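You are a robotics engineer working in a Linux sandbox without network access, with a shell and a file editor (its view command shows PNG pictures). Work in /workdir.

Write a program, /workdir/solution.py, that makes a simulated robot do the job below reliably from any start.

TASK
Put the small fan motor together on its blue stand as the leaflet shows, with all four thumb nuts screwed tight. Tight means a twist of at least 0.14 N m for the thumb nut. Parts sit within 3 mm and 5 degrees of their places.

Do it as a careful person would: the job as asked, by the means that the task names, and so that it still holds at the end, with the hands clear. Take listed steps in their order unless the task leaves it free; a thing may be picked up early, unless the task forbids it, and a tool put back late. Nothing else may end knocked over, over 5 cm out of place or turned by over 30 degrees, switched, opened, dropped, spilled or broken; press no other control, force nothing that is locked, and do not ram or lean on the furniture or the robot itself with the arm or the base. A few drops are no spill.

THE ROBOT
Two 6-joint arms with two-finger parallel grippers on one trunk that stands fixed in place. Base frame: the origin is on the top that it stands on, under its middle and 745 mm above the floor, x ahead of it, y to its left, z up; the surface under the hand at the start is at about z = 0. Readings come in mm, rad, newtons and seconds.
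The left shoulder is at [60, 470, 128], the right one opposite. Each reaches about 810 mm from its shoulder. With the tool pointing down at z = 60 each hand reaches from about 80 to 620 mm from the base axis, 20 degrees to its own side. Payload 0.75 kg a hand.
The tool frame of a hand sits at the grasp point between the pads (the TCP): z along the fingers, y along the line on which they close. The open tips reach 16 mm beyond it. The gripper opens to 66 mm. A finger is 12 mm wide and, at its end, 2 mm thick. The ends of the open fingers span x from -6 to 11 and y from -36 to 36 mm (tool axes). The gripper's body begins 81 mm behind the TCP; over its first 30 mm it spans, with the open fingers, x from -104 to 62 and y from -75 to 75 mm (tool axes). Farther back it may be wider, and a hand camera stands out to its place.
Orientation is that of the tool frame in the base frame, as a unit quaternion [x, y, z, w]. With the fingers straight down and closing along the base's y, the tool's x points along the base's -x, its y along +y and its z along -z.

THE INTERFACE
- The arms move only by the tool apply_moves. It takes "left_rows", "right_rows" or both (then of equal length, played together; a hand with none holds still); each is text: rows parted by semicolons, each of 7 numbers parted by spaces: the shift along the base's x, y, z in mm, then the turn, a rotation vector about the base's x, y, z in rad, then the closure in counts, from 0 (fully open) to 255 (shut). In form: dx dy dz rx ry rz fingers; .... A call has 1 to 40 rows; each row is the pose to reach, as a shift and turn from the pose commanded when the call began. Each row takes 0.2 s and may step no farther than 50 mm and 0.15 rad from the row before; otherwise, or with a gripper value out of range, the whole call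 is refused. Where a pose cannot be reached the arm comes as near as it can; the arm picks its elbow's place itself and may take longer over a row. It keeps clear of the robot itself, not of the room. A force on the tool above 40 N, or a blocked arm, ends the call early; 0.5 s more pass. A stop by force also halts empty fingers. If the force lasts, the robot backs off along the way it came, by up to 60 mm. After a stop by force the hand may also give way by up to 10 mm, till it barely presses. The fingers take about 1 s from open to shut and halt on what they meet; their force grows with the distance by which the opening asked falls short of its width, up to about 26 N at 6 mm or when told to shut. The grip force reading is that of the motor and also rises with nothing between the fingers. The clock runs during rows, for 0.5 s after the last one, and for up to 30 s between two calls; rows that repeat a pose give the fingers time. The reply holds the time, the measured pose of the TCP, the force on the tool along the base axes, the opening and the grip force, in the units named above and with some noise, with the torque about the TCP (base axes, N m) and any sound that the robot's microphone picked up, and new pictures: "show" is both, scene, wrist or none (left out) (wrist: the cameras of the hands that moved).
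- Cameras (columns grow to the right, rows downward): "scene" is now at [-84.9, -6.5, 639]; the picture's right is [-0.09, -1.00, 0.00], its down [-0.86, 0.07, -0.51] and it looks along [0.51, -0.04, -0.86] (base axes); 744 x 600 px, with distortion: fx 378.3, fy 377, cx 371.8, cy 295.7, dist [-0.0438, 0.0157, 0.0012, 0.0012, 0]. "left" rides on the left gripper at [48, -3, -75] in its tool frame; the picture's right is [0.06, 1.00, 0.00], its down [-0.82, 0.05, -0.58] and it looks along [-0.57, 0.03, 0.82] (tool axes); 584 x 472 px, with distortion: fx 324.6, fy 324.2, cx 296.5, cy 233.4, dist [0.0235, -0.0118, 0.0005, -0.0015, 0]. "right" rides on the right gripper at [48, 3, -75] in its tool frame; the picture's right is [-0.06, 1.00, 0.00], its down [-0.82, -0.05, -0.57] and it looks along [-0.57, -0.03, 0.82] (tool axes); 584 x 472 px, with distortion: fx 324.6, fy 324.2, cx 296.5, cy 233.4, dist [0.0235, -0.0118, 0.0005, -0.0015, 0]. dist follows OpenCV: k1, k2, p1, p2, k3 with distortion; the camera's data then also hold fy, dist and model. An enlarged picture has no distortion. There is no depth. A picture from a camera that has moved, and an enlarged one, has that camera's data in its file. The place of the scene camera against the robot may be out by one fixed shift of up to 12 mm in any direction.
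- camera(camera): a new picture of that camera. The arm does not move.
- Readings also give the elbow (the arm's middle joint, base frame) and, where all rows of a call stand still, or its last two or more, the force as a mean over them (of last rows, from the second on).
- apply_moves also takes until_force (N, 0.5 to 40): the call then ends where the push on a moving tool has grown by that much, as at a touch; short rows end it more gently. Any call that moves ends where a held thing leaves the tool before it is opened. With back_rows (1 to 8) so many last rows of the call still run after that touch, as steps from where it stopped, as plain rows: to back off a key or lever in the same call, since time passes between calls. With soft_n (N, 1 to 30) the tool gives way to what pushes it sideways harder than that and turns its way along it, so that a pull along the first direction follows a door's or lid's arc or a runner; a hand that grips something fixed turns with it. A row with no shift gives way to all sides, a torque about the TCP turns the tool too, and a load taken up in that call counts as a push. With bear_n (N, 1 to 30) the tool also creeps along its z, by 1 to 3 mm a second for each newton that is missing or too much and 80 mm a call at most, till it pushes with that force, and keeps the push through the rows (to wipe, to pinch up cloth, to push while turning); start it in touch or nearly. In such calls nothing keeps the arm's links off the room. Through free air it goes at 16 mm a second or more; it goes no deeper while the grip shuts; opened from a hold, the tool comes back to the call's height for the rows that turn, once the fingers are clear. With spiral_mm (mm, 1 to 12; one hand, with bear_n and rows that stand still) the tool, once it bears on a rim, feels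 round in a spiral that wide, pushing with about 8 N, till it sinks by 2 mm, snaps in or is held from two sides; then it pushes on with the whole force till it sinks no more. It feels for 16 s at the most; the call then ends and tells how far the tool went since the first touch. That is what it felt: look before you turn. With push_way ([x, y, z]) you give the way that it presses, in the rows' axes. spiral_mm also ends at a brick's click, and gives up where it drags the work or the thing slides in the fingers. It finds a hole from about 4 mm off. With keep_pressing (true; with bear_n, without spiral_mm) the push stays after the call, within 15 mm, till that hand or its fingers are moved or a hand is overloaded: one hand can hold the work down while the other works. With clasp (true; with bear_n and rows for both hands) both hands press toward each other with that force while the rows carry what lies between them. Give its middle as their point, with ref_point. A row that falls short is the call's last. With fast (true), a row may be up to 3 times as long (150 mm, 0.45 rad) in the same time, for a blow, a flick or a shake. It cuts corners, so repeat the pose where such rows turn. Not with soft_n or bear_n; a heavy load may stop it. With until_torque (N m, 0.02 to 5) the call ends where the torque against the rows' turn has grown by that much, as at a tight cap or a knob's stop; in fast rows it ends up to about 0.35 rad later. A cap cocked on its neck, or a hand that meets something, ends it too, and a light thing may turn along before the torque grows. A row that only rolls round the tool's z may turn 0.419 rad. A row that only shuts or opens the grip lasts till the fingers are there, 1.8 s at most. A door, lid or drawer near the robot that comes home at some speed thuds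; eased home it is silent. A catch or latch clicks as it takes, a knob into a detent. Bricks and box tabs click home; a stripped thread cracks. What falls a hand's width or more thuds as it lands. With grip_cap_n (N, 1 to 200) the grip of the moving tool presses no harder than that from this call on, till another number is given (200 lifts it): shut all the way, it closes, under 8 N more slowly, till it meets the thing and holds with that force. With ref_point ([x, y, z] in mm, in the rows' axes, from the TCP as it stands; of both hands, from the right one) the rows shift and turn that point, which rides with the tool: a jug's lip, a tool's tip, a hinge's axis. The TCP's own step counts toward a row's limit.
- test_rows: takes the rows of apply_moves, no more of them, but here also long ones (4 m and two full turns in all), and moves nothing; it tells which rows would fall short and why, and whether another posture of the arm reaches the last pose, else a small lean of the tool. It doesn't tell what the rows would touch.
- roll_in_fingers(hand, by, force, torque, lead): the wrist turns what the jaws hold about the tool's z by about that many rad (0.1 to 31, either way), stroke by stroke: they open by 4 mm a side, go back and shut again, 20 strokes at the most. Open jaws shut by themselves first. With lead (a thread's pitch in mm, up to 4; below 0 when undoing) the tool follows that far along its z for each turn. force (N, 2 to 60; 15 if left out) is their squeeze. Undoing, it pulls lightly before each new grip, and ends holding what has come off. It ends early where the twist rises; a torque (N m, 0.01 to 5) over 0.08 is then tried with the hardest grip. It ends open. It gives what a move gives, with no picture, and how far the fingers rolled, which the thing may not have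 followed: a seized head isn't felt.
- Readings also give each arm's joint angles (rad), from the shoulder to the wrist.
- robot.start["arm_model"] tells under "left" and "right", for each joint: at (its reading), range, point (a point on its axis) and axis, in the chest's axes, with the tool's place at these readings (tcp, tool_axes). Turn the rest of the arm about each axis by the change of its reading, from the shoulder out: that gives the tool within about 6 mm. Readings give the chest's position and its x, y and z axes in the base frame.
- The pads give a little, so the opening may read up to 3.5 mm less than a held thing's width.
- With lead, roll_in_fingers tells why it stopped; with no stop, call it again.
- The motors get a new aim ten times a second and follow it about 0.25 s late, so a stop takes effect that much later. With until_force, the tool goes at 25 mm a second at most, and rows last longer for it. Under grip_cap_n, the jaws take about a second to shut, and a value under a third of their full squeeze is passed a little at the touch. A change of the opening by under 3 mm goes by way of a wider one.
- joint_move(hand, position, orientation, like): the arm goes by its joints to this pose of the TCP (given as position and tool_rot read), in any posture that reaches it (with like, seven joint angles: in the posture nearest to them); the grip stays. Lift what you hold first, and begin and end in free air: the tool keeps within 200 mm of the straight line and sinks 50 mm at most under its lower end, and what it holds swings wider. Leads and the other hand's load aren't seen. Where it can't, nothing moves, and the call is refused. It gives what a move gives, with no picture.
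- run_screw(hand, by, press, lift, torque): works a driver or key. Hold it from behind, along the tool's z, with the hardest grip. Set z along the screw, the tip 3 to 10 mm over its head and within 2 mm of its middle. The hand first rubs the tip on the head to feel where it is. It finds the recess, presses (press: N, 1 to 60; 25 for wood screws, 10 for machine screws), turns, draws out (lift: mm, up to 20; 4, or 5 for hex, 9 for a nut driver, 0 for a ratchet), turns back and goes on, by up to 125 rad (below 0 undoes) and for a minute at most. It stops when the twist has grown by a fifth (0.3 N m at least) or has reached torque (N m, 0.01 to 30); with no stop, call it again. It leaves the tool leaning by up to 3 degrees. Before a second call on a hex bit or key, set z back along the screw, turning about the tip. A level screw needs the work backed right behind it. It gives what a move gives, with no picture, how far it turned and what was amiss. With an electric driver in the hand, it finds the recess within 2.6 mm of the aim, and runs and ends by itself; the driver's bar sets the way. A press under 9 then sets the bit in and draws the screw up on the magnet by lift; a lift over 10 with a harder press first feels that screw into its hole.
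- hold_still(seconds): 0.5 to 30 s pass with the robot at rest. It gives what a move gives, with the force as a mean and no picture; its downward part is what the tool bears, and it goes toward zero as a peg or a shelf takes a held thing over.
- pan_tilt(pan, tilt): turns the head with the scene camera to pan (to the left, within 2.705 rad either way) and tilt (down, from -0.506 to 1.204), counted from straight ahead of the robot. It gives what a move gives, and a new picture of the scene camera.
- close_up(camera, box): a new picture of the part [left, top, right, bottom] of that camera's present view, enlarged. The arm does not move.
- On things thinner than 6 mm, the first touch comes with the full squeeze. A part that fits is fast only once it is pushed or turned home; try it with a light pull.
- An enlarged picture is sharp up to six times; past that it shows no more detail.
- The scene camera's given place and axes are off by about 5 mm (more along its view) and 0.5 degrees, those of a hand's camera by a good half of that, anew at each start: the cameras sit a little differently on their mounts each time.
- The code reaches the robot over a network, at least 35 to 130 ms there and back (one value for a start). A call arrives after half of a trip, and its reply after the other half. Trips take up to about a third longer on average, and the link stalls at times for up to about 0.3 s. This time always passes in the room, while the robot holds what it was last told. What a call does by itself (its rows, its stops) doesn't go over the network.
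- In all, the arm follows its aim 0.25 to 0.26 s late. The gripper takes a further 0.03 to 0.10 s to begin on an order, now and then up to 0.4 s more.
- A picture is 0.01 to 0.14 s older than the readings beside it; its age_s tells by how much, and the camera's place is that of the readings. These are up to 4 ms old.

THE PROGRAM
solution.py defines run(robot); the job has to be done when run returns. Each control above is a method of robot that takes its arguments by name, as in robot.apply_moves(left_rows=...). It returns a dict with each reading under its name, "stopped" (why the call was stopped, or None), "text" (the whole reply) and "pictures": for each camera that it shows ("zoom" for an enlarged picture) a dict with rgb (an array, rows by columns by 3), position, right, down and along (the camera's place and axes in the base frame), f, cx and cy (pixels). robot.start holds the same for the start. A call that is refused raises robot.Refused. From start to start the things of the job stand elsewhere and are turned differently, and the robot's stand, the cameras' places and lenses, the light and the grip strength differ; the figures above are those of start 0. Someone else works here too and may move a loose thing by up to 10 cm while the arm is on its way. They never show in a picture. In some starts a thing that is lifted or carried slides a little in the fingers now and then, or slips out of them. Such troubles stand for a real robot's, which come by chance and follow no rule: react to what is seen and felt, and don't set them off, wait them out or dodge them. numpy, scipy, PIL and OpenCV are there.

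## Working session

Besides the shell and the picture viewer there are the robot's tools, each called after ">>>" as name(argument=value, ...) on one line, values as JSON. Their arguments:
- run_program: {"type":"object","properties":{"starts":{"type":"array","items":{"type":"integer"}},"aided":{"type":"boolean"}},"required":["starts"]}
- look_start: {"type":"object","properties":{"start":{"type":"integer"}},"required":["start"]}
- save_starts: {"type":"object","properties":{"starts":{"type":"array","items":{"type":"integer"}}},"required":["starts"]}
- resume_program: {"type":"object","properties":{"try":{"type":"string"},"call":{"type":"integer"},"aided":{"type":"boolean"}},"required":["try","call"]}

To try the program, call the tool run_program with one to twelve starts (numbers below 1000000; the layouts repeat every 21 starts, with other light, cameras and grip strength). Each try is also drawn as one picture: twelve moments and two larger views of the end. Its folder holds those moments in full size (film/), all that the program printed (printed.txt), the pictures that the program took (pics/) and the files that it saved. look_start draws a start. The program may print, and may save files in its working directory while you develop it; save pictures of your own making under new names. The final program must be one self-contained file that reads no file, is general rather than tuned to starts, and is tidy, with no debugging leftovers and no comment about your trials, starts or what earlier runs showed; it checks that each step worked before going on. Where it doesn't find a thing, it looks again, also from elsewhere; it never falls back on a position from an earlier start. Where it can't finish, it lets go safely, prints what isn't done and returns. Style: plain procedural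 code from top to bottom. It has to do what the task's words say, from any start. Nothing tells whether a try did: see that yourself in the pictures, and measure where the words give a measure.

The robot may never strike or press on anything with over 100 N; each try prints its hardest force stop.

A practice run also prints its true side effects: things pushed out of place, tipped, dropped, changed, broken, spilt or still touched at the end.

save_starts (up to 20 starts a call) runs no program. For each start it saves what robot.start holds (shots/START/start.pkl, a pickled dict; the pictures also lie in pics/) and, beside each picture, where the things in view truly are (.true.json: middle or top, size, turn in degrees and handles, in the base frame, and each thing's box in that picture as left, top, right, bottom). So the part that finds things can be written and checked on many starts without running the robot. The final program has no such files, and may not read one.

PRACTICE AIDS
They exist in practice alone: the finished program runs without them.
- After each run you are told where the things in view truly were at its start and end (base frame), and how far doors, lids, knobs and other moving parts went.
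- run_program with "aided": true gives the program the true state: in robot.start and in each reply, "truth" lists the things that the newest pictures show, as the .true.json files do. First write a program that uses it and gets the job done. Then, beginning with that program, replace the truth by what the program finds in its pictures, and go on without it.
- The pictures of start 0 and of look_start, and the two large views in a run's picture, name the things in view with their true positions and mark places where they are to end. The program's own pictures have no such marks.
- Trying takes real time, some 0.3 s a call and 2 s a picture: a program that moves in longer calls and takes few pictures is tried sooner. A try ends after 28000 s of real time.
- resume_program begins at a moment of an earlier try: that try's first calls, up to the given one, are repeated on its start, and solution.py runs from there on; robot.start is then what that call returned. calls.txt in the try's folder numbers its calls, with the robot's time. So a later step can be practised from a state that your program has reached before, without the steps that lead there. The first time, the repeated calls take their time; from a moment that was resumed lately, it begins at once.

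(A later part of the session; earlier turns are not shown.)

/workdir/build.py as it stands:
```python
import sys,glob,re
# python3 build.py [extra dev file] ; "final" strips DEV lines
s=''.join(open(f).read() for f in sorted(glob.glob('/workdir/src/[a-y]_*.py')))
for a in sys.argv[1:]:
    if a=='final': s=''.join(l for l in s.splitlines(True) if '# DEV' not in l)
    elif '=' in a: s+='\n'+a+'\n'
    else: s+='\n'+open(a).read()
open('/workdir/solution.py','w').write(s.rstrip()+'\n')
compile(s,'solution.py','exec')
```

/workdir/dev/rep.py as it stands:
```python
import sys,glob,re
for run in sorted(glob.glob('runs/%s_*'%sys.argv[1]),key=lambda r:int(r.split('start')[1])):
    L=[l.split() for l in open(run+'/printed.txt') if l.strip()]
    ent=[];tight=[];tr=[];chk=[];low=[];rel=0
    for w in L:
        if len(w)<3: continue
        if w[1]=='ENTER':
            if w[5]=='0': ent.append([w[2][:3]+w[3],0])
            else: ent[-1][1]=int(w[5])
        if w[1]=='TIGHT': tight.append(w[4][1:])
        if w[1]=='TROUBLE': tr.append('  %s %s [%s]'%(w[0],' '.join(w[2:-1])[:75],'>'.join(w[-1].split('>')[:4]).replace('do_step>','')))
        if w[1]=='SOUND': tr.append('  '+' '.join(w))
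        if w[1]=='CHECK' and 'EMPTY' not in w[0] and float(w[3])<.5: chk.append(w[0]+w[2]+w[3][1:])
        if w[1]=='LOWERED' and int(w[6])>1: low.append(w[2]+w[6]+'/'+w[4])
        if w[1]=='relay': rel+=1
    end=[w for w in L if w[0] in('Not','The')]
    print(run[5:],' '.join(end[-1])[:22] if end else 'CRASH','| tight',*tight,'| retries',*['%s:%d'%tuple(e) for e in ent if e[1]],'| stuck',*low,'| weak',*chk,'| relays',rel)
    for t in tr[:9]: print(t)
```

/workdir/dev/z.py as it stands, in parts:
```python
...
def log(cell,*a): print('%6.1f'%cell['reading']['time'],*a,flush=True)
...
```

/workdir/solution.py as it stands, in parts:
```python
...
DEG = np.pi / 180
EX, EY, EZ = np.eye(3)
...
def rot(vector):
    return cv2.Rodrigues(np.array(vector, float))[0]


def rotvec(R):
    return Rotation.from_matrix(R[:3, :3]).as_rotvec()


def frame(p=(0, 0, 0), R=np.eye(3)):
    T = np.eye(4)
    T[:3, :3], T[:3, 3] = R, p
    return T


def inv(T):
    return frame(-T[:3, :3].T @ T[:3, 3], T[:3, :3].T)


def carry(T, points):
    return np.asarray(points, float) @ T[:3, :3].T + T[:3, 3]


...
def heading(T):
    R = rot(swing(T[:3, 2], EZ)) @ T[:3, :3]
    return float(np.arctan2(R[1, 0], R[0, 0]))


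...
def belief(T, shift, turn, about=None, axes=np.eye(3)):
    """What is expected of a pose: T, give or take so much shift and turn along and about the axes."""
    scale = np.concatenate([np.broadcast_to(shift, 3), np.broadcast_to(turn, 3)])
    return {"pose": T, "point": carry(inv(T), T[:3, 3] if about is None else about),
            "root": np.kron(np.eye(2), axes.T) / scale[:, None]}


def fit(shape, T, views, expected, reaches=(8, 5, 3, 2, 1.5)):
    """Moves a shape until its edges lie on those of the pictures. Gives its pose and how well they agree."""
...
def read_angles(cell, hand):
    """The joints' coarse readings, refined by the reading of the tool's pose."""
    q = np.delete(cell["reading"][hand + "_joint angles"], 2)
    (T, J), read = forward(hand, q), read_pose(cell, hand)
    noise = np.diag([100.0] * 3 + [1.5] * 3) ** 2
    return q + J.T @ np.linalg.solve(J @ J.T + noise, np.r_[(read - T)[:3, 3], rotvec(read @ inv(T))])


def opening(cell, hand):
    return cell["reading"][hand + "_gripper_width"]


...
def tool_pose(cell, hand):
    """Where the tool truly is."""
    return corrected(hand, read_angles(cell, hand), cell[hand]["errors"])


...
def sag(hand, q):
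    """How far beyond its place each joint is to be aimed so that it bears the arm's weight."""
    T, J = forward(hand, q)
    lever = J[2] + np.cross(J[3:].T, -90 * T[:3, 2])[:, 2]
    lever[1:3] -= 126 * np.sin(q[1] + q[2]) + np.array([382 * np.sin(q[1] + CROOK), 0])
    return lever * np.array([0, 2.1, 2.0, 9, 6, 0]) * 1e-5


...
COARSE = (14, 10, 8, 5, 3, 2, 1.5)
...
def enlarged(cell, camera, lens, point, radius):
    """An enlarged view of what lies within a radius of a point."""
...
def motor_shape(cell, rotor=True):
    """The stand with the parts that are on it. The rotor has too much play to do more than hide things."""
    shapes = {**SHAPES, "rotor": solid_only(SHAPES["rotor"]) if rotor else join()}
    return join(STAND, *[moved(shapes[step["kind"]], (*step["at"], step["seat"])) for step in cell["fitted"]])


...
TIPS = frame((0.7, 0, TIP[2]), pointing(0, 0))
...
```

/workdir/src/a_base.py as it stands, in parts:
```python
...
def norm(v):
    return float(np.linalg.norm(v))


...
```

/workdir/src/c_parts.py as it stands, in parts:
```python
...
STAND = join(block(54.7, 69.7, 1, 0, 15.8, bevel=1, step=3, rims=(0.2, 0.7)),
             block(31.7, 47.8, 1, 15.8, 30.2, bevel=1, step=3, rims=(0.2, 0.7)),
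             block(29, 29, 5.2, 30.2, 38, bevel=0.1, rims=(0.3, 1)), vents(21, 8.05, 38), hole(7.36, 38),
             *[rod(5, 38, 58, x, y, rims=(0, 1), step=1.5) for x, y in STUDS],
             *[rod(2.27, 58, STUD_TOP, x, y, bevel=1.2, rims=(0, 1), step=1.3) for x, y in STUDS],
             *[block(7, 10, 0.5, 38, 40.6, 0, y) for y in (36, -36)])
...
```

View /workdir/view/a.jpg

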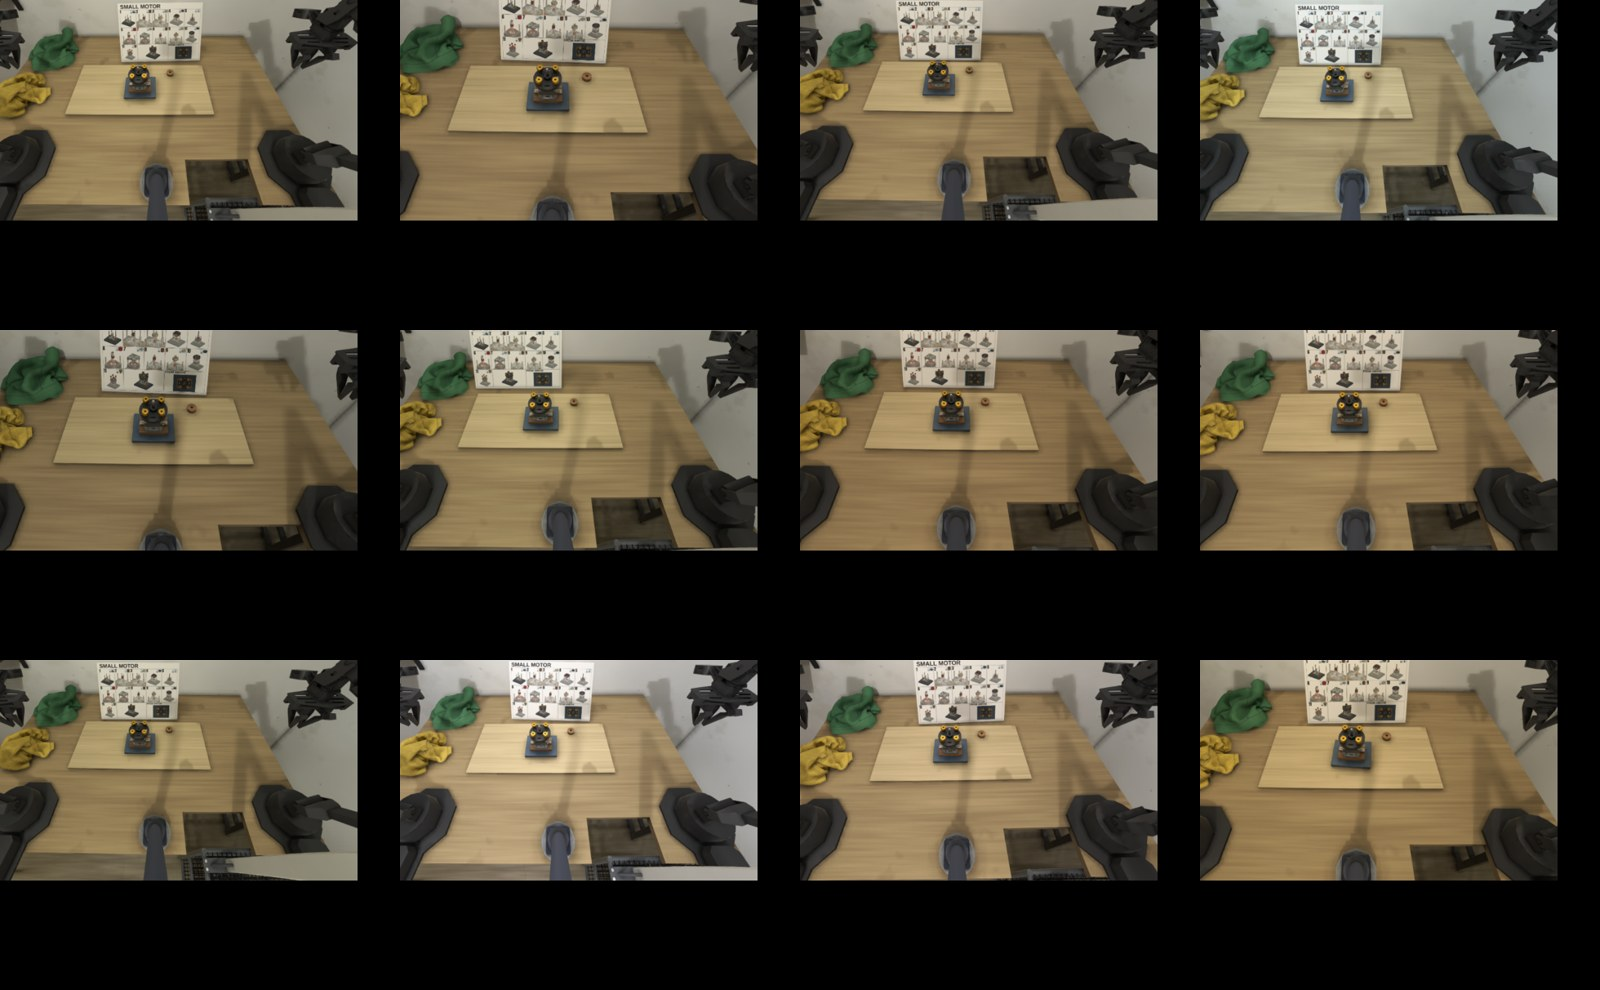

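```bash
cd /workdir && cat dev/z.py | head -60; cat src/e_kin.py; cat > dev/shift3.py <<'E'
import glob,re,sys,numpy as np
rows=[]
num=r'-?\d+\.?\d*'
for run in sys.argv[1:]:
  for d in sorted(glob.glob('runs/%s_*'%run)):
    L=open(d+'/printed.txt').read().split('\n')
    last=None;pend=None;kind=None;q=None;side=None
    for i,l in enumerate(L):
        v=[float(x) for x in re.findall(num,l)]
        if ' STAND ' in l: last=None;pend=None
        if ' place ' in l: side=1 if 'right' in l else -1; at=v[1:3]
        if ' poise ' in l: q=v[-6:]
        if ' steady ' in l: tilt=v[4:6]; st=v[1]
        if ' round nut ' in l: pend=v[1:4];kind=0;n=0
        if '  run ' in l and pend: kind=1;n+=1
        if '  tighten ' in l and pend: kind=2;n+=1
        if re.match(r' *[\d.]+ motor ',l):
            if last is not None and pend and v[1]>.42 and 'in hand' in L[i+1]:
                dd=np.array(v[2:8])-last; w=[float(x) for x in re.findall(num,L[i+1])]
                rad=np.array([np.cos(q[0]),side*np.sin(q[0])]); tan=np.array([-np.sin(q[0]),side*np.cos(q[0])])
                rows.append((-side*dd[5],dd[:2]@rad,dd[:2]@tan,kind,n,pend[0],rad@pend[1:],tan@pend[1:],np.hypot(*tilt),q[2],w[-1],at[0],at[1]*side,side,st))
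            if v[1]>.42: last=np.array(v[2:8])
            pend=None
A=np.array(rows);N='yaw drad dtan kind n short rad tan tilt q2 nextz atx aty side steady'.split()
np.set_printoptions(precision=2,suppress=True,linewidth=150)
for x in(24,-24):
  for y in (24,-24):
    for s in (1,-1):
      B=A[(A[:,11]==x)&(A[:,12]==y)&(A[:,13]==s)]
      if len(B): print(x,y,s,len(B),B.mean(0)[:11],B[:,0].std())
B=A[(A[:,11]==24)]
print(N);print(np.corrcoef(B.T)[0]); 
for k in(0,1,2): print(k,(B[:,3]==k).sum(),B[B[:,3]==k,0].mean())
print(A[np.argsort(-A[:,0])[:22]])
E
python3 dev/shift3.py 031 033 036 043 2>/dev/null
```

```text
import os,pickle,time
np.set_printoptions(precision=1,suppress=True,linewidth=220)
KIND={'bronze bush':'bush','felt oil ring':'ring','copper wound stator':'stator','rotor':'rotor','shaft spacer':'spacer','end bell':'bell','round vented cover':'cover','thumb nut':'nut'}
def log(cell,*a): print('%6.1f'%cell['reading']['time'],*a,flush=True)
def truth_world(cell,T,first):
    S=[t for t in T if 'stand' in t['name']][0]['centre']
    if first:
        cell['stand']=frame([S[0],S[1],9]);cell['board']=frame([S[0]+10,S[1],9]);cell['leaflet']=cell['heaps']=np.zeros((0,3))
        for t in T:
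            if 'leaflet' in t['name']:
                cell['leaflet']=carry(frame([*t['centre'][:2],0],rot((t['yaw']+90)*DEG*EZ)),[(-96+z*.52,y,z) for y in np.linspace(-210,210,29) for z in np.linspace(0,265,20)])
    cell['loose']=[{'kind':'holder','pose':frame(carry(cell['board'],[75,-140,0])),'misses':[]}]
    for t in T:
        if t['name'] in KIND and (np.abs(np.subtract(t['centre'][:2],S[:2])).max()>32):
            k=KIND[t['name']];c=np.array(t['centre']);d=c-cell['board'][:3,3];out=np.sign(d[0])*EX if abs(abs(d[0])-135)<abs(abs(d[1])-310) else np.sign(d[1])*EY
            R=rot(np.cross(EZ,out)*t['tilt']*DEG)@rot((t['yaw']*DEG if PARTS[k]['fold'] else 0)*EZ)
            if t['tilt']>60: R=rot(t['yaw']*DEG*EZ)@rot(t['tilt']*DEG*EY)
            cell['loose'].append({'kind':k,'pose':frame(c-R[:,2]*PARTS[k]['height']/2,R),'misses':[]})
import traceback
STOP=99;NP=[0]
def draw(cell,view,shape,T,name):
    k=1.3;im=cv2.resize(view['rgb'][:,:,::-1],None,fx=k,fy=k,interpolation=cv2.INTER_CUBIC);P,t,w=seen_edges(shape,T,view)
    for (u,v) in project(view,carry(T,P)): cv2.circle(im,(int(round((u+.5)*k-.5)),int(round((v+.5)*k-.5))),1,(0,255,0),-1)
    os.makedirs('d',exist_ok=True);cv2.imwrite('d/%06.1f_%s.jpg'%(cell['reading']['time'],name),im)
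    pickle.dump(({k:v for k,v in view.items() if k in('f','c','pose','screens','tool','height doubt')},cv2.imencode('.webp',view['rgb'],[cv2.IMWRITE_WEBP_QUALITY,95])[1],T),open('d/%06.1f_%s.pkl'%(cell['reading']['time'],name),'wb'))
def where(cell,hand):
    arm=cell[hand];T=inv(arm['drift']@cell['stand'])@tool_pose(cell,hand)@arm['grip']
    return '%s %s F %s'%(T[:3,3],T[:2,2]/DEG,cell['reading'][hand+'_wrist_force'])
MAXT=4
def where_raised():
    global STOP
    NP[0]+=1
    if NP[0]>=MAXT: STOP=0
    return '>'.join(f.name for f in traceback.extract_tb(__import__('sys').exc_info()[2])[1:])
def log_survey(cell,ch):
    if 'reading' not in cell: cell['chart']=ch;return
    cv2.imwrite('d/%06.1f_survey.jpg'%cell['reading']['time'],(ch['rgb'][:,:,::-1]*(.6+.4*ch['free'][...,None])).astype(np.uint8))
    log(cell,'SURVEY fitted',len(cell['fitted']),'cpu %.0f'%time.process_time(),' '.join('%s%s(%.0f,%.0f%s)%.0f'%(t['kind'][:3],'?'*bool(t.get('unseen')),*centre(t)[:2],',L%.0f'%(lean(t['pose'])/DEG) if lean(t['pose'])>.1 else '',100*t.get('agreement',0)) for t in cell['loose']),'lacking',[k for k in PATCHES if lacking(cell,k)])
    pickle.dump({k:v for k,v in cell.items() if k not in('robot','head poses','reading','scene','left','right')},open('d/%06.1f_cell.pkl'%cell['reading']['time'],'wb'))
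_ask=ask
def ask(cell,control,**a):
    r=_ask(cell,control,**a)
    for l in r['text'].split('\n'):
        if 'sound' in l.lower() or 'heard' in l.lower(): log(cell,'SOUND',l[:150])
    return r
def check_empty(cell,view):
    if view and next_steps(cell) and not cell['begun']: print('  EMPTY',end='');check_begun({**cell,'begun':next_steps(cell)[0],'fitted':list(cell['fitted']),'loose':[],'reading':{'time':cell['reading']['time']+.1}},view)
# ---------------------------------------------------------------- the arms' geometry

SIDE = {"left": -1, "right": 1}
OTHER = {"left": "right", "right": "left"}
SHOULDER = {"left": np.array([60.0, 470, 128]), "right": np.array([60.0, -470, 128])}
UPPER_ARM, CROOK, FOREARM, HAND_LENGTH = 305.85, 0.19595, 300.0, 199.75
LOWEST = np.array([-2.9, -1.6, 0.36, -2.6, 0.3, -2.95])
HIGHEST = np.array([2.9, 1.17, 2.95, 2.6, 2.14, 2.95])


def forward(hand, q):
    """The tool's pose at six joint angles, and its shift and turn for a turn of each joint."""
    s = SIDE[hand]
    links = ((s * EZ, 0 * EZ), (EY, UPPER_ARM * np.array([np.sin(CROOK), 0, np.cos(CROOK)])), (EY, FOREARM * EZ),
             (s * EZ, 0 * EZ), (EY, HAND_LENGTH * EZ), (s * EZ, 0 * EZ))
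    p, R, points, axes = SHOULDER[hand], np.eye(3), [], []
    for (axis, link), angle in zip(links, q):
        points.append(p)
        axes.append(R @ axis)
        R = R @ rot(axis * angle)
        p = p + R @ link
    return frame(p, R), np.hstack([np.cross(axes, p - np.array(points)), axes]).T


def backward(hand, T):
    """Joint angles for a pose of the tool, with the elbow up; the arm is stretched if it is too far."""
    s = SIDE[hand]
    wrist = T[:3, 3] - HAND_LENGTH * T[:3, 2] - SHOULDER[hand]
    reach = norm(wrist)
    bearing, slope = np.arctan2(wrist[1], wrist[0]), np.arctan2(np.hypot(*wrist[:2]), wrist[2])
    a = np.arccos(np.clip((UPPER_ARM ** 2 + reach ** 2 - FOREARM ** 2) / (2 * UPPER_ARM * reach), -1, 1))
    b = np.arccos(np.clip((FOREARM ** 2 + reach ** 2 - UPPER_ARM ** 2) / (2 * FOREARM * reach), -1, 1))
    M = (rot(bearing * EZ) @ rot((slope + b) * EY)).T @ T[:3, :3]
    return np.array([s * bearing, slope - a - CROOK, a + b + CROOK, s * np.arctan2(M[1, 2], M[0, 2]),
                     np.arccos(np.clip(M[2, 2], -1, 1)), s * np.arctan2(M[2, 1], -M[2, 0])])


24 24 -1 255 [-0.    0.01  0.    0.69  3.13 -0.74  0.09  0.08  3.05  0.78 27.5 ] 0.12503840240551928
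24 -24 1 222 [ 0.02 -0.03 -0.02  0.55  2.66 -1.57 -0.18 -0.07  3.98  0.62 27.27] 0.2937354886527176
24 -24 -1 366 [ 0.02  0.01 -0.02  0.82  4.39 -0.56  0.1   0.12  2.76  0.92 27.31] 0.1999135723555461
-24 24 -1 187 [-0.02 -0.   -0.01  0.89  4.6  -0.39  0.2  -0.03  3.32  1.04 26.91] 0.16864685797283432
-24 -24 1 213 [ 0.01  0.    0.01  0.61  2.84 -0.81 -0.02 -0.24  2.16  0.7  29.03] 0.14160047813746707
-24 -24 -1 332 [-0.01 -0.01 -0.    0.89  4.92 -0.34  0.33  0.12  3.24  1.15 26.74] 0.13172813203466613
['yaw', 'drad', 'dtan', 'kind', 'n', 'short', 'rad', 'tan', 'tilt', 'q2', 'nextz', 'atx', 'aty', 'side', 'steady']
[ 1.    0.04 -0.59  0.   -0.03 -0.03 -0.06  0.01 -0.02 -0.01  0.05   nan -0.04  0.02  0.13]
0 266 0.01278195488721804
1 556 0.007733812949640286
2 21 0.04761904761904764
[[  3.8   -0.53  -4.73   1.     2.    -2.    -2.49   0.54   3.53   0.6   40.8   24.   -24.     1.     7.  ]
 [  2.8    0.47  -3.33   2.    14.     1.3    1.86   0.07   4.81   1.1   28.8   24.   -24.    -1.     2.  ]
 [  0.6    0.36   0.03   1.     6.    -1.    -0.3   -0.11   4.03   0.6   22.4   24.   -24.     1.     0.  ]
 [  0.6   -0.06  -0.28   0.     0.    -2.4    0.41  -0.09   2.7    1.    26.5  -24.    24.    -1.     0.  ]
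 [  0.6   -0.5    0.04   1.     2.     1.3    0.58   0.02   1.17   0.7   27.1  -24.   -24.     1.     2.  ]
 [  0.6   -0.41  -1.09   1.     6.     2.1   -2.33  -0.44   0.99   0.8   32.    24.   -24.    -1.     1.  ]
 [  0.5   -0.17  -0.11   1.     8.    -1.1   -0.78  -0.26   3.26   1.    26.6  -24.    24.    -1.     1.  ]
 [  0.5    0.08   0.05   0.     0.    -4.1   -0.87  -0.68   4.64   0.7   27.1  -24.   -24.     1.     2.  ]
 [  0.5   -0.64  -0.64   1.     8.    -0.6   -2.63   1.23   0.22   0.8   29.8   24.   -24.    -1.     0.  ]
 [  0.4    0.2   -0.09   0.     0.    -4.     0.     0.     3.81   0.8   26.7   24.   -24.    -1.     0.  ]
 [  0.4    0.14  -0.66   1.     2.    -1.1    0.64   0.64   0.     0.8   30.4   24.   -24.    -1.     1.  ]
 [  0.4    0.13  -0.39   1.     8.    -1.     0.95   0.37   3.08   1.3   29.2  -24.   -24.    -1.     0.  ]
 [  0.4    0.19  -0.47   1.     8.    -0.2   -1.17  -0.04   2.02   0.6   30.5   24.   -24.     1.     0.  ]
 [  0.4   -0.12  -0.55   0.     0.    -3.     0.11  -0.17   1.22   0.7   29.5  -24.   -24.     1.     2.  ]
 [  0.4   -0.19  -0.41   1.     8.     0.1   -1.31   0.36   0.94   0.9   27.3   24.   -24.    -1.     2.  ]
 [  0.4    0.22   0.05   1.     8.     1.1    0.61   0.36   4.36   1.1   29.1   24.   -24.    -1.     0.  ]
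 [  0.4    0.2   -0.09   0.     0.    -3.1    0.3    0.11   2.28   0.8   29.8   24.   -24.    -1.     0.  ]
 [  0.4   -0.36   0.01   1.     8.    -0.8   -0.36   0.01   3.11   1.    27.1  -24.   -24.    -1.     1.  ]
 [  0.4    0.26  -0.17   1.     6.     0.3    0.62  -0.14   3.4    0.7   26.2   24.   -24.    -1.     1.  ]
 [  0.4    0.3   -0.28   0.     0.    -2.9    1.2    0.17   2.9    1.    23.9  -24.    24.    -1.     1.  ]
 [  0.4   -0.32   0.5    1.     8.    -2.     0.66  -0.29   3.35   0.8   27.7   24.    24.    -1.     3.  ]
 [  0.4   -0.17  -0.11   1.     7.     0.3    0.17   0.11   1.9    0.7   35.5  -24.   -24.     1.     0.  ]]
```

```bash
cd /workdir && sed -n 1,40p src/g_look.py; python3 - <<'E'
import json,glob
f=glob.glob('/workdir/shots/0/pics/*scene.true.json')[0]
T=json.load(open(f)); T=T if isinstance(T,list) else list(T.values())[0]
print([t for t in T if 'cover' in t['name']])
E
```

```text
# ---------------------------------------------------------------- looking through a hand's camera

COARSE = (14, 10, 8, 5, 3, 2, 1.5)


def new_arm(cell, hand):
    """What is known of an arm at first. The camera's true seat follows from where it sees the fingers."""
    view = make_view(cell["robot"].start["pictures"][hand])
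    view["pose"] = seat = inv(read_pose(cell, hand)) @ view["given"]
    shape = {**fingers(opening(cell, hand)), "solids": []}
    guesses = [slide(shape, frame(seat[:3, 2] * depth), view, 12)[0] for depth in np.r_[-17.5:18:2.5]]
    T, agreement = max((fit(shape, T, [view], belief(frame(), 4, 0.006), COARSE) for T in guesses), key=merit_of)
    return {"seat": inv(T) @ seat if agreement > 0.6 else seat, "lens": {key: view[key] for key in ("f", "c", "rgb")},
            "errors": np.zeros(15), "sightings": [], "bias": np.zeros(6), "drag": 0.8, "width": FULL_OPENING,
            "aim": read_angles(cell, hand), "aim unsure": True, "parked": False,
            "holds": None, "grip": frame(), "drift": frame()}


def camera_seat(arm, errors):
    return arm["seat"] @ frame(errors[9:12], rot(errors[12:]))


def enlarged(cell, camera, lens, point, radius):
    """An enlarged view of what lies within a radius of a point."""
    height, width = lens["rgb"].shape[:2]
    half = np.clip(lens["f"] * radius / norm(point - lens["pose"][:3, 3]), height / 12, height / 2 - 1)
    half = half * np.array([width / height, 1])
    middle = np.clip(project(lens, point), half, [width, height] - half)
    reply = ask(cell, "close_up", camera=camera, box=np.r_[middle - half, middle + half].tolist())
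    return make_view(reply["pictures"]["zoom"], lens["pose"])


def look(cell, hand, point, radius):
    arm, T = cell[hand], tool_pose(cell, hand)
    view = enlarged(cell, hand, {**arm["lens"], "pose": T @ camera_seat(arm, arm["errors"])}, point, radius)
    view["screens"] = placed_solids(fingers(opening(cell, hand)), T)
    view["tool"], view["angles"] = T, read_angles(cell, hand)
    return view

Traceback (most recent call last):
  File "<stdin>", line 4, in <module>
TypeError: 'float' object is not iterable
```

```bash
cd /workdir && python3 - <<'E'
import json,glob
f=glob.glob('/workdir/shots/0/pics/*scene.true.json')[0]
print(open(f).read().replace('\n','').replace('  ','')[:500])
E
grep -n "scene" src/*.py | cut -c1-170; sed -n '/^def travel/,/^def /p' src/h_room.py; sed -n '/^def place_cost/,/^def place_options/p' src/i_plan.py
```

```text
{"time_s": 0.0, "things": [{"name": "bronze bush", "centre": [421.0, 113.0, 16.0], "size": [14.0, 14.0, 14.0], "yaw": 125.0, "tilt": 0, "foot_top_z": [9.0, 23.0], "box": [289, 240, 296, 249]}, {"name": "felt oil ring", "centre": [482.0, 20.0, 14.0], "size": [26.0, 26.0, 9.0], "yaw": -1.0, "tilt": 0, "foot_top_z": [9.0, 18.0], "box": [331, 214, 343, 226]}, {"name": "bronze bush", "centre": [459.0, 61.0, 16.0], "size": [14.0, 14.0, 14.0], "yaw": 116.0, "tilt": 0, "foot_top_z": [9.0, 23.0], "box": 
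src/p_survey.py:10:def scene_mosaic(cell):
src/p_survey.py:11:    """One sharp view of the whole work area, put together from enlarged pictures of the scene camera."""
src/p_survey.py:12:    lens, f = cell["scene"], 1700.0
src/p_survey.py:21:        picture = ask(cell, "close_up", camera="scene", box=np.r_[corner, corner + tile].tolist())["pictures"]["zoom"]
src/p_survey.py:125:    """Finds the stand and its board. That they stand level on the table corrects the scene camera's place."""
src/p_survey.py:138:    view["pose"] = chart["pose"] = cell["scene"]["pose"] = cell["stand"] @ inv(T) @ view["pose"]
src/p_survey.py:196:        view = enlarged(cell, "scene", cell["scene"], carry(S, 65 * EZ), 110)
src/p_survey.py:204:        wide = enlarged(cell, "scene", cell["scene"], carry(S, 65 * EZ), 200)
src/p_survey.py:267:    """Finds with the scene camera where everything is. What it can't see is taken to lie where it lay."""
src/p_survey.py:270:        cell["scene"] = make_view(ask(cell, "pan_tilt", pan=pan, tilt=tilt)["pictures"]["scene"])
src/p_survey.py:271:    view = scene_mosaic(cell)
src/p_survey.py:299:    """Looks with the hands' cameras for a part that the scene camera doesn't show, first round the motor."""
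def travel(cell, hand, B, width=None):
    """Rises as far as is needed to pass over what is in the way, swings across and sinks to a pose."""
    arm, points, ways = cell[hand], obstacles(cell), []
    if arm["aim unsure"]:
        if not arm["parked"]:
            glide(cell, hand, shifted(tool_pose(cell, hand), max(15, 200 - tool_pose(cell, hand)[2, 3]) * EZ), 12)
        jump(cell, hand, np.clip(read_angles(cell, hand), LOWEST, HIGHEST))
    A, widest = tool_pose(cell, hand), max(opening(cell, hand), width or 0)
    for z in np.arange(min(A[2, 3], B[2, 3], 340), 341, 20):
        A1, B1 = (shifted(T, max(0, z - T[2, 3]) * EZ) for T in (A, B))
        up, down = straight(cell, hand, A, A1, 25), straight(cell, hand, B, B1, 25)[::-1]
        across = np.linspace(up[-1], down[0], int(np.abs(up[-1] - down[0]) @ [20, 15, 12, 7, 7, 4]) + 2)
        poses = [corrected(hand, q, arm["errors"]) for q in across]
        room = min(min(clearance(cell, hand, T, q, widest, points, load_of(cell, hand)), carry(T, TIP)[2] - BOARD_TOP)
                   for T, q in zip(poses, across))
        ways.append((min(room, 20) - z / 100, room, up, across, down))
        if room > 20:
            break
    _, room, *legs = max(ways, key=lambda way: way[0])
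    log(cell, "travel", hand, "to", B[:3, 3], "room %.0f" % room, "z %.0f" % z)  # DEV
    if room < 0:
        raise RuntimeError("the %s arm finds no free way" % hand)
    arm["parked"], arm["bias"] = False, 0.3 * arm["bias"]
    follow(cell, hand, [q for leg in legs for q in eased(hand, leg)] + [legs[2][-1]], width)


def parking_pose(hand):
def place_cost(cell, hand, step, grasp, turn, points):
    """The cost of putting a part on at a turn. A nut needs the last joint at the start of its stroke."""
    kind, cost = step["kind"], 0.0
    if kind == "nut":
        T = home(cell, step, release_height(step), turn) @ grasp
        if abs(posture_for(cell, hand, T)[0][5] + SIDE[hand] * (FULL_ROLL - 0.1)) > 0.2:
            return np.inf
        return pose_cost(cell, hand, T, 19, points[points[:, 2] < STUD_TOP], 9 * DEG)
    for z, spread in ((release_height(step) + 2, 6), (step["mouths"][0] + 5, 1)):
        T = home(cell, step, z, turn) @ grasp
        if cost < np.inf:
            above = points[points[:, 2] > carry(T, tip_corners(0))[:, 2].min()]
            cost += pose_cost(cell, hand, T, PARTS[kind]["shut"] + spread, above, DEG)
    return cost


def pick_cost(cell, hand, thing, grasp, width, points):
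    """The cost of taking a thing with a grasp from an opening, and that grasp, raised as the floor demands."""
    part, T = PARTS[thing["kind"]], thing["pose"] @ grasp
    if T[2, 2] > -0.55:
        return np.inf, grasp
    tips = carry(T, np.vstack([tip_corners(width), tip_corners(part["shut"])]))
    rise = max(0.0, (floor_at(cell, tips, 1.5) + 0.7 - tips[:, 2]).max())
    T = shifted(T, rise * EZ)
    cost = rise ** 2 + pose_cost(cell, hand, T, width, points, graze=2.5) if rise < 6 else np.inf
    if cost < np.inf:
        cost += pose_cost(cell, hand, shifted(T, 35 * EZ), width, points, 6 * DEG, graze=2.5) / 10
    return cost, inv(thing["pose"]) @ T


def grip_turns(kind):
    return range(0, 24, 6 if kind in ("stator", "bell") else 1)


def place_options(cell, steps):
```

```bash
cd /workdir && cat > dev/x5.py <<'E'
_play=play
def play(cell,hand,aims,width=None):
    _play(cell,hand,aims,width)
    names=[f.name for f in traceback.extract_stack()]
    step=cell['begun']
    if not step or step['kind']!='nut' or 'put_on' not in names and 'resume_nut' not in names: return
    arm=cell[hand];q=read_angles(cell,hand)
    T=inv(cell['stand'])@tool_pose(cell,hand)@TIPS
    s=''
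    if step['at'][0]>0:
        S=cell.get('S1',cell['stand'])
        view=enlarged(cell,'scene',cell['scene'],carry(S,(-20,0,40)),80)
        U,a=fit(motor_shape(cell),S,[view],belief(S,(2,2,.3),(0.01,0.01,0.02),carry(S,0*EZ)),COARSE[1:])
        if a>.4: cell['S1']=frame([*U[:2,3],cell['stand'][2,3]],rot(heading(U)*EZ))
        D=inv(cell['stand'])@U
        s='S %.2f %s %s'%(a,D[:3,3],rotvec(D)/DEG)
    log(cell,'CALL',names[-2][:6],hand[0],T[:3,3]-[*step['at'],0],'lag',np.round((arm['aim']-q-sag(hand,q))*1e3).astype(int),'F',np.round(cell['reading'][hand+'_wrist_force']).astype(int),'w %.0f q %.2f %.1f'%(opening(cell,hand),q[2],q[5]),s)
E
python3 build.py dev/z.py dev/x5.py MAXT=9
```

```text
(no output)
```

>>> run_program(starts=[511,375,307,133,122,131])

```text
start 511: the program ran to its end; ended at 1877 s after 1573 calls; force stops 0; side effects: none; picture: runs/045_start511/film.png
truly, at the start (base frame, mm): bronze bush middle [177.0, 214.0, 7.0], turned 27.0 degrees; felt oil ring middle [248.0, 140.0, 14.0], turned -74.0 degrees; bronze bush middle [386.0, 411.0, 7.0], turned 135.0 degrees; felt oil ring middle [180.0, 170.0, 5.0], turned 110.0 degrees; copper wound stator middle [549.0, 288.0, 17.0], turned 135.0 degrees; rotor middle [181.0, -83.0, 59.0], turned -174.0 degrees; shaft spacer middle [264.0, 39.0, 14.0], turned -37.0 degrees; end bell middle [396.0, 319.0, 14.0], turned 10.0 degrees; round vented cover middle [406.0, -243.0, 22.0], turned -22.0 degrees; thumb nut middle [216.0, -115.0, 9.0], turned 107.0 degrees; thumb nut middle [170.0, -231.0, 11.0], turned -26.0 degrees; thumb nut middle [246.0, -221.0, 20.0], turned 81.0 degrees; thumb nut middle [321.0, -265.0, 20.0], turned 104.0 degrees; motor stand middle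 [353.0, 20.0, 68.0], turned -90.0 degrees; motor parts board middle [363.0, 20.0, 13.0], turned -90.0 degrees; motor leaflet middle [616.0, 0.0, 133.0], turned -89.0 degrees
truly, at the end (base frame, mm): felt oil ring middle [354.0, 19.0, 52.0], turned 97.0 degrees; bronze bush middle [354.0, 19.0, 108.0], turned 120.0 degrees; copper wound stator middle [354.0, 19.0, 77.0], turned 180.0 degrees; rotor middle [354.0, 19.0, 103.0], turned 172.0 degrees; shaft spacer middle [354.0, 19.0, 92.0], turned -22.0 degrees; end bell middle [354.0, 19.0, 96.0], turned -90.0 degrees; round vented cover middle [354.0, 19.0, 118.0], turned 0.0 degrees; thumb nut middle [378.0, -5.0, 130.0], turned -20.0 degrees; thumb nut middle [330.0, -5.0, 130.0], turned 85.0 degrees; thumb nut middle [330.0, 43.0, 130.0], turned -117.0 degrees; thumb nut middle [378.0, 43.0, 130.0], turned -54.0 degrees; yellow t-shirt middle [311.0, 558.0, 32.0], its own corners (two of the hem, then the upper outer ends) [[290.0, 615.0, 1.0], [337.0, 565.0, 1.0], [301.0, 452.0, 4.0], [275.0, 530.0, 1.0]], the middle of its top edge [278.0, 543.0, 59.0], 18% lying open; green shorts middle [600.0, 515.0, 31.0], its own corners (two of the hem, then the upper outer ends) [[638.0, 484.0, 1.0], [675.0, 581.0, 2.0], [484.0, 580.0, 2.0], [559.0, 461.0, 2.0]], the middle of its top edge [500.0, 428.0, 1.0], 22% lying open

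start 375: the program ran to its end; ended at 2073 s after 1636 calls; force stops 0; side effects: none; picture: runs/045_start375/film.png
truly, at the start (base frame, mm): bronze bush middle [188.0, -234.0, 7.0], turned 47.0 degrees; felt oil ring middle [422.0, 337.0, 10.0], turned 107.0 degrees; bronze bush middle [389.0, 287.0, 16.0], turned 85.0 degrees; felt oil ring middle [591.0, 251.0, 5.0], turned -5.0 degrees; copper wound stator middle [201.0, 33.0, 18.0], turned -44.0 degrees; rotor middle [506.0, -271.0, 59.0], turned 54.0 degrees; shaft spacer middle [238.0, 292.0, 14.0], turned -117.0 degrees; end bell middle [267.0, 227.0, 18.0], turned -40.0 degrees; round vented cover middle [332.0, -162.0, 22.0], turned -130.0 degrees; thumb nut middle [400.0, -328.0, 11.0], turned 142.0 degrees; thumb nut middle [426.0, -76.0, 20.0], turned 95.0 degrees; thumb nut middle [394.0, 154.0, 20.0], turned 48.0 degrees; thumb nut middle [437.0, -148.0, 20.0], turned 178.0 degrees; motor stand middle [353.0, 20.0, 68.0], turned -90.0 degrees; motor parts board middle [363.0, 20.0, 13.0], turned -90.0 degrees; motor leaflet middle [622.0, 3.0, 133.0], turned -92.0 degrees
truly, at the end (base frame, mm): felt oil ring middle [354.0, 20.0, 52.0], turned -106.0 degrees; bronze bush middle [354.0, 21.0, 108.0], turned 23.0 degrees; felt oil ring middle [354.0, 21.0, 109.0], turned 7.0 degrees; copper wound stator middle [354.0, 20.0, 77.0], turned -90.0 degrees; rotor middle [354.0, 21.0, 103.0], turned 97.0 degrees; end bell middle [354.0, 21.0, 96.0], turned -90.0 degrees; round vented cover middle [354.0, 21.0, 118.0], turned -90.0 degrees; thumb nut middle [378.0, 44.0, 130.0], turned -69.0 degrees; thumb nut middle [330.0, -4.0, 130.0], turned 176.0 degrees; thumb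 nut middle [330.0, 44.0, 130.0], turned 168.0 degrees; thumb nut middle [378.0, -4.0, 130.0], turned -136.0 degrees; yellow t-shirt middle [311.0, 558.0, 32.0], its own corners (two of the hem, then the upper outer ends) [[290.0, 615.0, 1.0], [337.0, 565.0, 1.0], [301.0, 452.0, 4.0], [275.0, 530.0, 1.0]], the middle of its top edge [278.0, 543.0, 59.0], 18% lying open

start 307: the program ran to its end; ended at 2050 s after 1671 calls; force stops 0; side effects: none; picture: runs/045_start307/film.png
truly, at the start (base frame, mm): bronze bush middle [276.0, -30.0, 16.0], turned 114.0 degrees; felt oil ring middle [452.0, -20.0, 14.0], turned 21.0 degrees; bronze bush middle [259.0, 160.0, 16.0], turned -57.0 degrees; felt oil ring middle [469.0, 106.0, 14.0], turned -167.0 degrees; copper wound stator middle [408.0, 203.0, 26.0], turned -15.0 degrees; rotor middle [448.0, -178.0, 68.0], turned 171.0 degrees; shaft spacer middle [385.0, 316.0, 14.0], turned -9.0 degrees; end bell middle [143.0, 87.0, 9.0], turned 64.0 degrees; round vented cover middle [470.0, -274.0, 22.0], turned -16.0 degrees; thumb nut middle [312.0, -97.0, 20.0], turned -18.0 degrees; thumb nut middle [445.0, -65.0, 20.0], turned 109.0 degrees; thumb nut middle [235.0, -256.0, 20.0], turned 4.0 degrees; thumb nut middle [153.0, -46.0, 11.0], turned 74.0 degrees; motor stand middle [353.0, 20.0, 68.0], turned -90.0 degrees; motor parts board middle [363.0, 20.0, 13.0], turned -90.0 degrees; motor leaflet middle [627.0, 31.0, 133.0], turned -89.0 degrees
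truly, at the end (base frame, mm): felt oil ring middle [354.0, 19.0, 52.0], turned 147.0 degrees; copper wound stator middle [354.0, 19.0, 77.0], turned -91.0 degrees; rotor middle [354.0, 19.0, 103.0], turned -158.0 degrees; shaft spacer middle [354.0, 19.0, 92.0], turned -57.0 degrees; end bell middle [354.0, 19.0, 96.0], turned 89.0 degrees; round vented cover middle [354.0, 19.0, 118.0], turned -1.0 degrees; thumb nut middle [377.0, -5.0, 130.0], turned -156.0 degrees; thumb nut middle [378.0, 43.0, 130.0], turned -24.0 degrees; thumb nut middle [329.0, -4.0, 130.0], turned 106.0 degrees; thumb nut middle [330.0, 44.0, 130.0], turned -166.0 degrees; yellow t-shirt middle [311.0, 558.0, 32.0], its own corners (two of the hem, then the upper outer ends) [[290.0, 615.0, 1.0], [337.0, 565.0, 1.0], [301.0, 452.0, 4.0], [275.0, 530.0, 1.0]], the middle of its top edge [278.0, 543.0, 59.0], 18% lying open; green shorts middle [600.0, 515.0, 31.0], its own corners (two of the hem, then the upper outer ends) [[638.0, 484.0, 1.0], [675.0, 581.0, 2.0], [484.0, 580.0, 2.0], [559.0, 461.0, 2.0]], the middle of its top edge [500.0, 428.0, 1.0], 22% lying open

start 133: the program ran to its end; ended at 1878 s after 1581 calls; force stops 0; side effects: none; picture: runs/045_start133/film.png
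truly, at the start (base frame, mm): bronze bush middle [177.0, 214.0, 7.0], turned 27.0 degrees; felt oil ring middle [248.0, 140.0, 14.0], turned -74.0 degrees; bronze bush middle [386.0, 411.0, 7.0], turned 135.0 degrees; felt oil ring middle [180.0, 170.0, 5.0], turned 110.0 degrees; copper wound stator middle [549.0, 288.0, 17.0], turned 135.0 degrees; rotor middle [181.0, -83.0, 59.0], turned -174.0 degrees; shaft spacer middle [264.0, 39.0, 14.0], turned -37.0 degrees; end bell middle [396.0, 319.0, 14.0], turned 10.0 degrees; round vented cover middle [406.0, -243.0, 22.0], turned -22.0 degrees; thumb nut middle [216.0, -115.0, 9.0], turned 107.0 degrees; thumb nut middle [170.0, -231.0, 11.0], turned -26.0 degrees; thumb nut middle [246.0, -221.0, 20.0], turned 81.0 degrees; thumb nut middle [321.0, -265.0, 20.0], turned 104.0 degrees; motor stand middle [353.0, 20.0, 68.0], turned -90.0 degrees; motor parts board middle [363.0, 20.0, 13.0], turned -90.0 degrees; motor leaflet middle [616.0, 0.0, 133.0], turned -89.0 degrees
truly, at the end (base frame, mm): felt oil ring middle [353.0, 20.0, 52.0], turned 76.0 degrees; bronze bush middle [353.0, 20.0, 108.0], turned 119.0 degrees; copper wound stator middle [353.0, 20.0, 77.0], turned 180.0 degrees; rotor middle [354.0, 19.0, 103.0], turned 171.0 degrees; shaft spacer middle [353.0, 20.0, 92.0], turned -90.0 degrees; end bell middle [354.0, 20.0, 96.0], turned -90.0 degrees; round vented cover middle [354.0, 20.0, 118.0], turned 0.0 degrees; thumb nut middle [377.0, -4.0, 130.0], turned -27.0 degrees; thumb nut middle [329.0, -4.0, 130.0], turned 101.0 degrees; thumb nut middle [378.0, 44.0, 130.0], turned -95.0 degrees; thumb nut middle [330.0, 44.0, 130.0], turned -78.0 degrees; yellow t-shirt middle [311.0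, 558.0, 32.0], its own corners (two of the hem, then the upper outer ends) [[290.0, 615.0, 1.0], [337.0, 565.0, 1.0], [301.0, 452.0, 4.0], [275.0, 530.0, 1.0]], the middle of its top edge [278.0, 543.0, 59.0], 18% lying open; green shorts middle [600.0, 515.0, 31.0], its own corners (two of the hem, then the upper outer ends) [[638.0, 484.0, 1.0], [675.0, 581.0, 2.0], [484.0, 580.0, 2.0], [559.0, 461.0, 2.0]], the middle of its top edge [500.0, 428.0, 1.0], 22% lying open

start 122: the program ran to its end; ended at 1992 s after 1788 calls; force stops 0; side effects: none; picture: runs/045_start122/film.png
truly, at the start (base frame, mm): bronze bush middle [310.0, 210.0, 16.0], turned -63.0 degrees; felt oil ring middle [357.0, 339.0, 14.0], turned 106.0 degrees; bronze bush middle [106.0, 52.0, 7.0], turned -25.0 degrees; felt oil ring middle [360.0, 187.0, 14.0], turned -149.0 degrees; copper wound stator middle [242.0, 183.0, 26.0], turned 30.0 degrees; rotor middle [450.0, -140.0, 68.0], turned 164.0 degrees; shaft spacer middle [253.0, 409.0, 5.0], turned -124.0 degrees; end bell middle [360.0, 443.0, 9.0], turned -175.0 degrees; round vented cover middle [337.0, -242.0, 20.0], turned -76.0 degrees; thumb nut middle [378.0, -65.0, 20.0], turned 13.0 degrees; thumb nut middle [428.0, -217.0, 20.0], turned 124.0 degrees; thumb nut middle [263.0, 51.0, 20.0], turned -118.0 degrees; thumb nut middle [267.0, 3.0, 20.0], turned -133.0 degrees; motor stand middle [353.0, 70.0, 68.0], turned -90.0 degrees; motor parts board middle [363.0, 70.0, 13.0], turned -90.0 degrees; motor leaflet middle [624.0, -23.0, 133.0], turned -88.0 degrees
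truly, at the end (base frame, mm): bronze bush middle [353.0, 70.0, 108.0], turned -50.0 degrees; felt oil ring middle [354.0, 70.0, 109.0], turned 119.0 degrees; felt oil ring middle [353.0, 70.0, 52.0], turned 59.0 degrees; copper wound stator middle [353.0, 71.0, 77.0], turned -1.0 degrees; rotor middle [353.0, 71.0, 103.0], turned 179.0 degrees; shaft spacer middle [353.0, 71.0, 92.0], turned -140.0 degrees; end bell middle [354.0, 70.0, 96.0], turned 179.0 degrees; round vented cover middle [354.0, 71.0, 118.0], turned -1.0 degrees; thumb nut middle [378.0, 94.0, 130.0], turned 137.0 degrees; thumb nut middle [377.0, 46.0, 130.0], turned -61.0 degrees; thumb nut middle [329.0, 47.0, 130.0], turned -37.0 degrees; thumb nut middle [330.0, 95.0, 130.0], turned 114.0 degrees; yellow t-shirt middle [311.0, 608.0, 32.0], its own corners (two of the hem, then the upper outer ends) [[290.0, 665.0, 1.0], [337.0, 615.0, 1.0], [301.0, 502.0, 4.0], [275.0, 580.0, 1.0]], the middle of its top edge [278.0, 593.0, 59.0], 18% lying open

start 131: the program ran to its end; ended at 1781 s after 1473 calls; force stops 0; side effects: none; picture: runs/045_start131/film.png
truly, at the start (base frame, mm): bronze bush middle [169.0, 144.0, 7.0], turned -13.0 degrees; felt oil ring middle [245.0, -4.0, 14.0], turned -105.0 degrees; bronze bush middle [281.0, 307.0, 16.0], turned -161.0 degrees; felt oil ring middle [364.0, 195.0, 14.0], turned 46.0 degrees; copper wound stator middle [371.0, 435.0, 17.0], turned -35.0 degrees; rotor middle [462.0, 26.0, 68.0], turned 63.0 degrees; shaft spacer middle [208.0, 365.0, 5.0], turned -4.0 degrees; end bell middle [249.0, 194.0, 18.0], turned -110.0 degrees; round vented cover middle [330.0, -249.0, 19.0], turned -68.0 degrees;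 thumb nut middle [164.0, -133.0, 11.0], turned -5.0 degrees; thumb nut middle [418.0, -279.0, 11.0], turned 118.0 degrees; thumb nut middle [485.0, 118.0, 20.0], turned -167.0 degrees; thumb nut middle [160.0, -56.0, 11.0], turned -77.0 degrees; yellow t-shirt middle [311.0, 608.0, 32.0], its own corners (two of the hem, then the upper outer ends) [[290.0, 665.0, 1.0], [337.0, 615.0, 1.0], [301.0, 502.0, 4.0], [275.0, 580.0, 1.0]], the middle of its top edge [278.0, 593.0, 59.0], 18% lying open; motor stand middle [353.0, 70.0, 68.0], turned -90.0 degrees; motor parts board middle [363.0, 70.0, 13.0], turned -90.0 degrees
truly, at the end (base frame, mm): bronze bush middle [353.0, 70.0, 108.0], turned -146.0 degrees; felt oil ring middle [353.0, 70.0, 52.0], turned 75.0 degrees; copper wound stator middle [353.0, 70.0, 77.0], turned -90.0 degrees; rotor middle [353.0, 70.0, 103.0], turned 50.0 degrees; end bell middle [353.0, 70.0, 96.0], turned 180.0 degrees; round vented cover middle [353.0, 70.0, 118.0], turned 90.0 degrees; thumb nut middle [329.0, 46.0, 130.0], turned 134.0 degrees; thumb nut middle [377.0, 94.0, 130.0], turned -43.0 degrees; thumb nut middle [377.0, 46.0, 130.0], turned -38.0 degrees; thumb nut middle [329.0, 94.0, 130.0], turned 56.0 degrees; yellow t-shirt middle [311.0, 608.0, 32.0], its own corners (two of the hem, then the upper outer ends) [[290.0, 665.0, 1.0], [337.0, 615.0, 1.0], [301.0, 502.0, 4.0], [275.0, 580.0, 1.0]], the middle of its top edge [278.0, 593.0, 59.0], 18% lying open
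```

```bash
cd /workdir; python3 dev/rep.py 045 | cut -c1-150; cat > dev/shift4.py <<'E'
import glob,re,sys,numpy as np
num=r'-?\d+\.?\d*'
ev=[]
for d in sorted(glob.glob('runs/%s_*'%sys.argv[1])):
    L=[l for l in open(d+'/printed.txt') if ' CALL ' in l and ' S ' in l]
    V=np.array([[float(x) for x in re.findall(num,l)] for l in L])
    S=V[:,-6:]; f=np.c_[S[:,:2],S[:,5]*1.2]
    n=3
    step=np.array([np.linalg.norm(np.median(f[i:i+n],0)-np.median(f[max(0,i-n):i],0)) if i>=n and i+n<=len(f) else 0 for i in range(len(f))])
    tilt=np.hypot(*(S[:,3:5]-np.median(S[:,3:5],0)).T)
    print(d,len(L),'end',S[-1],'steps',[(V[i,0],round(step[i],1)) for i in np.argsort(-step)[:4]],'tilt',[(V[i,0],round(tilt[i],1)) for i in np.argsort(-tilt)[:3]])
E
python3 dev/shift4.py 045 | sed 's/np.float64//g'
```

```text
045_start122 The motor is together  | tight .170 .163 .160 .155 | retries bus38:1 | stuck | weak | relays 2
045_start131 The motor is together  | tight .173 .200 .200 .200 | retries | stuck | weak | relays 2
  1509.7 the nut is not where it was seen [work>inspect]
045_start133 The motor is together  | tight .200 .200 .200 .200 | retries | stuck | weak | relays 3
  311.0 the spacer has moved [work>pick>reach_round]
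045_start307 The motor is together  | tight .200 .200 .200 .200 | retries | stuck | weak | relays 4
  474.6 SOUND heard: thud
  474.6 stopped in row 11 (left hand): the held thing left the tool; the commanded  [work>put_on>travel]
  1034.7 the nut is not properly in the fingers [work>pick>see_held]
  1310.3 stopped in row 9 (right hand): the held thing left the tool; the commanded  [work>set_down>travel]
045_start375 The motor is together  | tight .200 .200 .200 .200 | retries bus96:2 | stuck | weak | relays 4
  978.8 the nut has moved [work>pick>reach_round]
  1267.7 the nut is not properly in the fingers [work>pick>see_held]
045_start511 The motor is together  | tight .200 .200 .200 .200 | retries rot51:1 rin106:1 | stuck | weak | relays 3
runs/045_start122 338 end [-0.1  0.2  0.2 -0.  -0.  -0.1] steps [((1585.9), (0.6)), ((1673.4), (0.6)), ((1676.6), (0.5)), ((1298.1), (0.4))] tilt [((1882.9), (0.1)), ((1884.1), (0.1)), ((1885.3), (0.1))]
runs/045_start131 198 end [ 0.1 -0.2  0.1 -0.   0.  -0.1] steps [((1595.8), (0.2)), ((1592.8), (0.2)), ((1602.1), (0.2)), ((1597.4), (0.2))] tilt [((1611.1), (0.1)), ((1592.8), (0.1)), ((1772.7), (0.1))]
runs/045_start133 239 end [ 0.2 -0.4  0.4  0.  -0.  -0.5] steps [((1612.5), (0.8)), ((1609.4), (0.5)), ((1614.5), (0.5)), ((1606.3), (0.3))] tilt [((1351.1), (0.1)), ((1328.9), (0.1)), ((1409.6), (0.1))]
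runs/045_start307 251 end [ 0.3 -0.6  0.3 -0.  -0.1 -0.6] steps [((1995.3), (0.6)), ((1993.9), (0.6)), ((1992.4), (0.5)), ((1845.5), (0.5))] tilt [((1434.5), (0.1)), ((1436.0), (0.1)), ((1456.9), (0.1))]
runs/045_start375 237 end [ 0.1 -0.7  0.2 -0.  -0.  -0.5] steps [((1773.2), (1.4)), ((1444.0), (1.4)), ((1776.5), (1.3)), ((1439.1), (1.3))] tilt [((1776.5), (0.1)), ((1588.3), (0.1)), ((1555.5), (0.1))]
runs/045_start511 236 end [-0.2 -0.7  0.3  0.  -0.1 -0.4] steps [((1328.8), (0.6)), ((1491.7), (0.6)), ((1598.9), (0.6)), ((1602.0), (0.6))] tilt [((1827.6), (0.1)), ((1837.1), (0.1)), ((1817.1), (0.1))]
```

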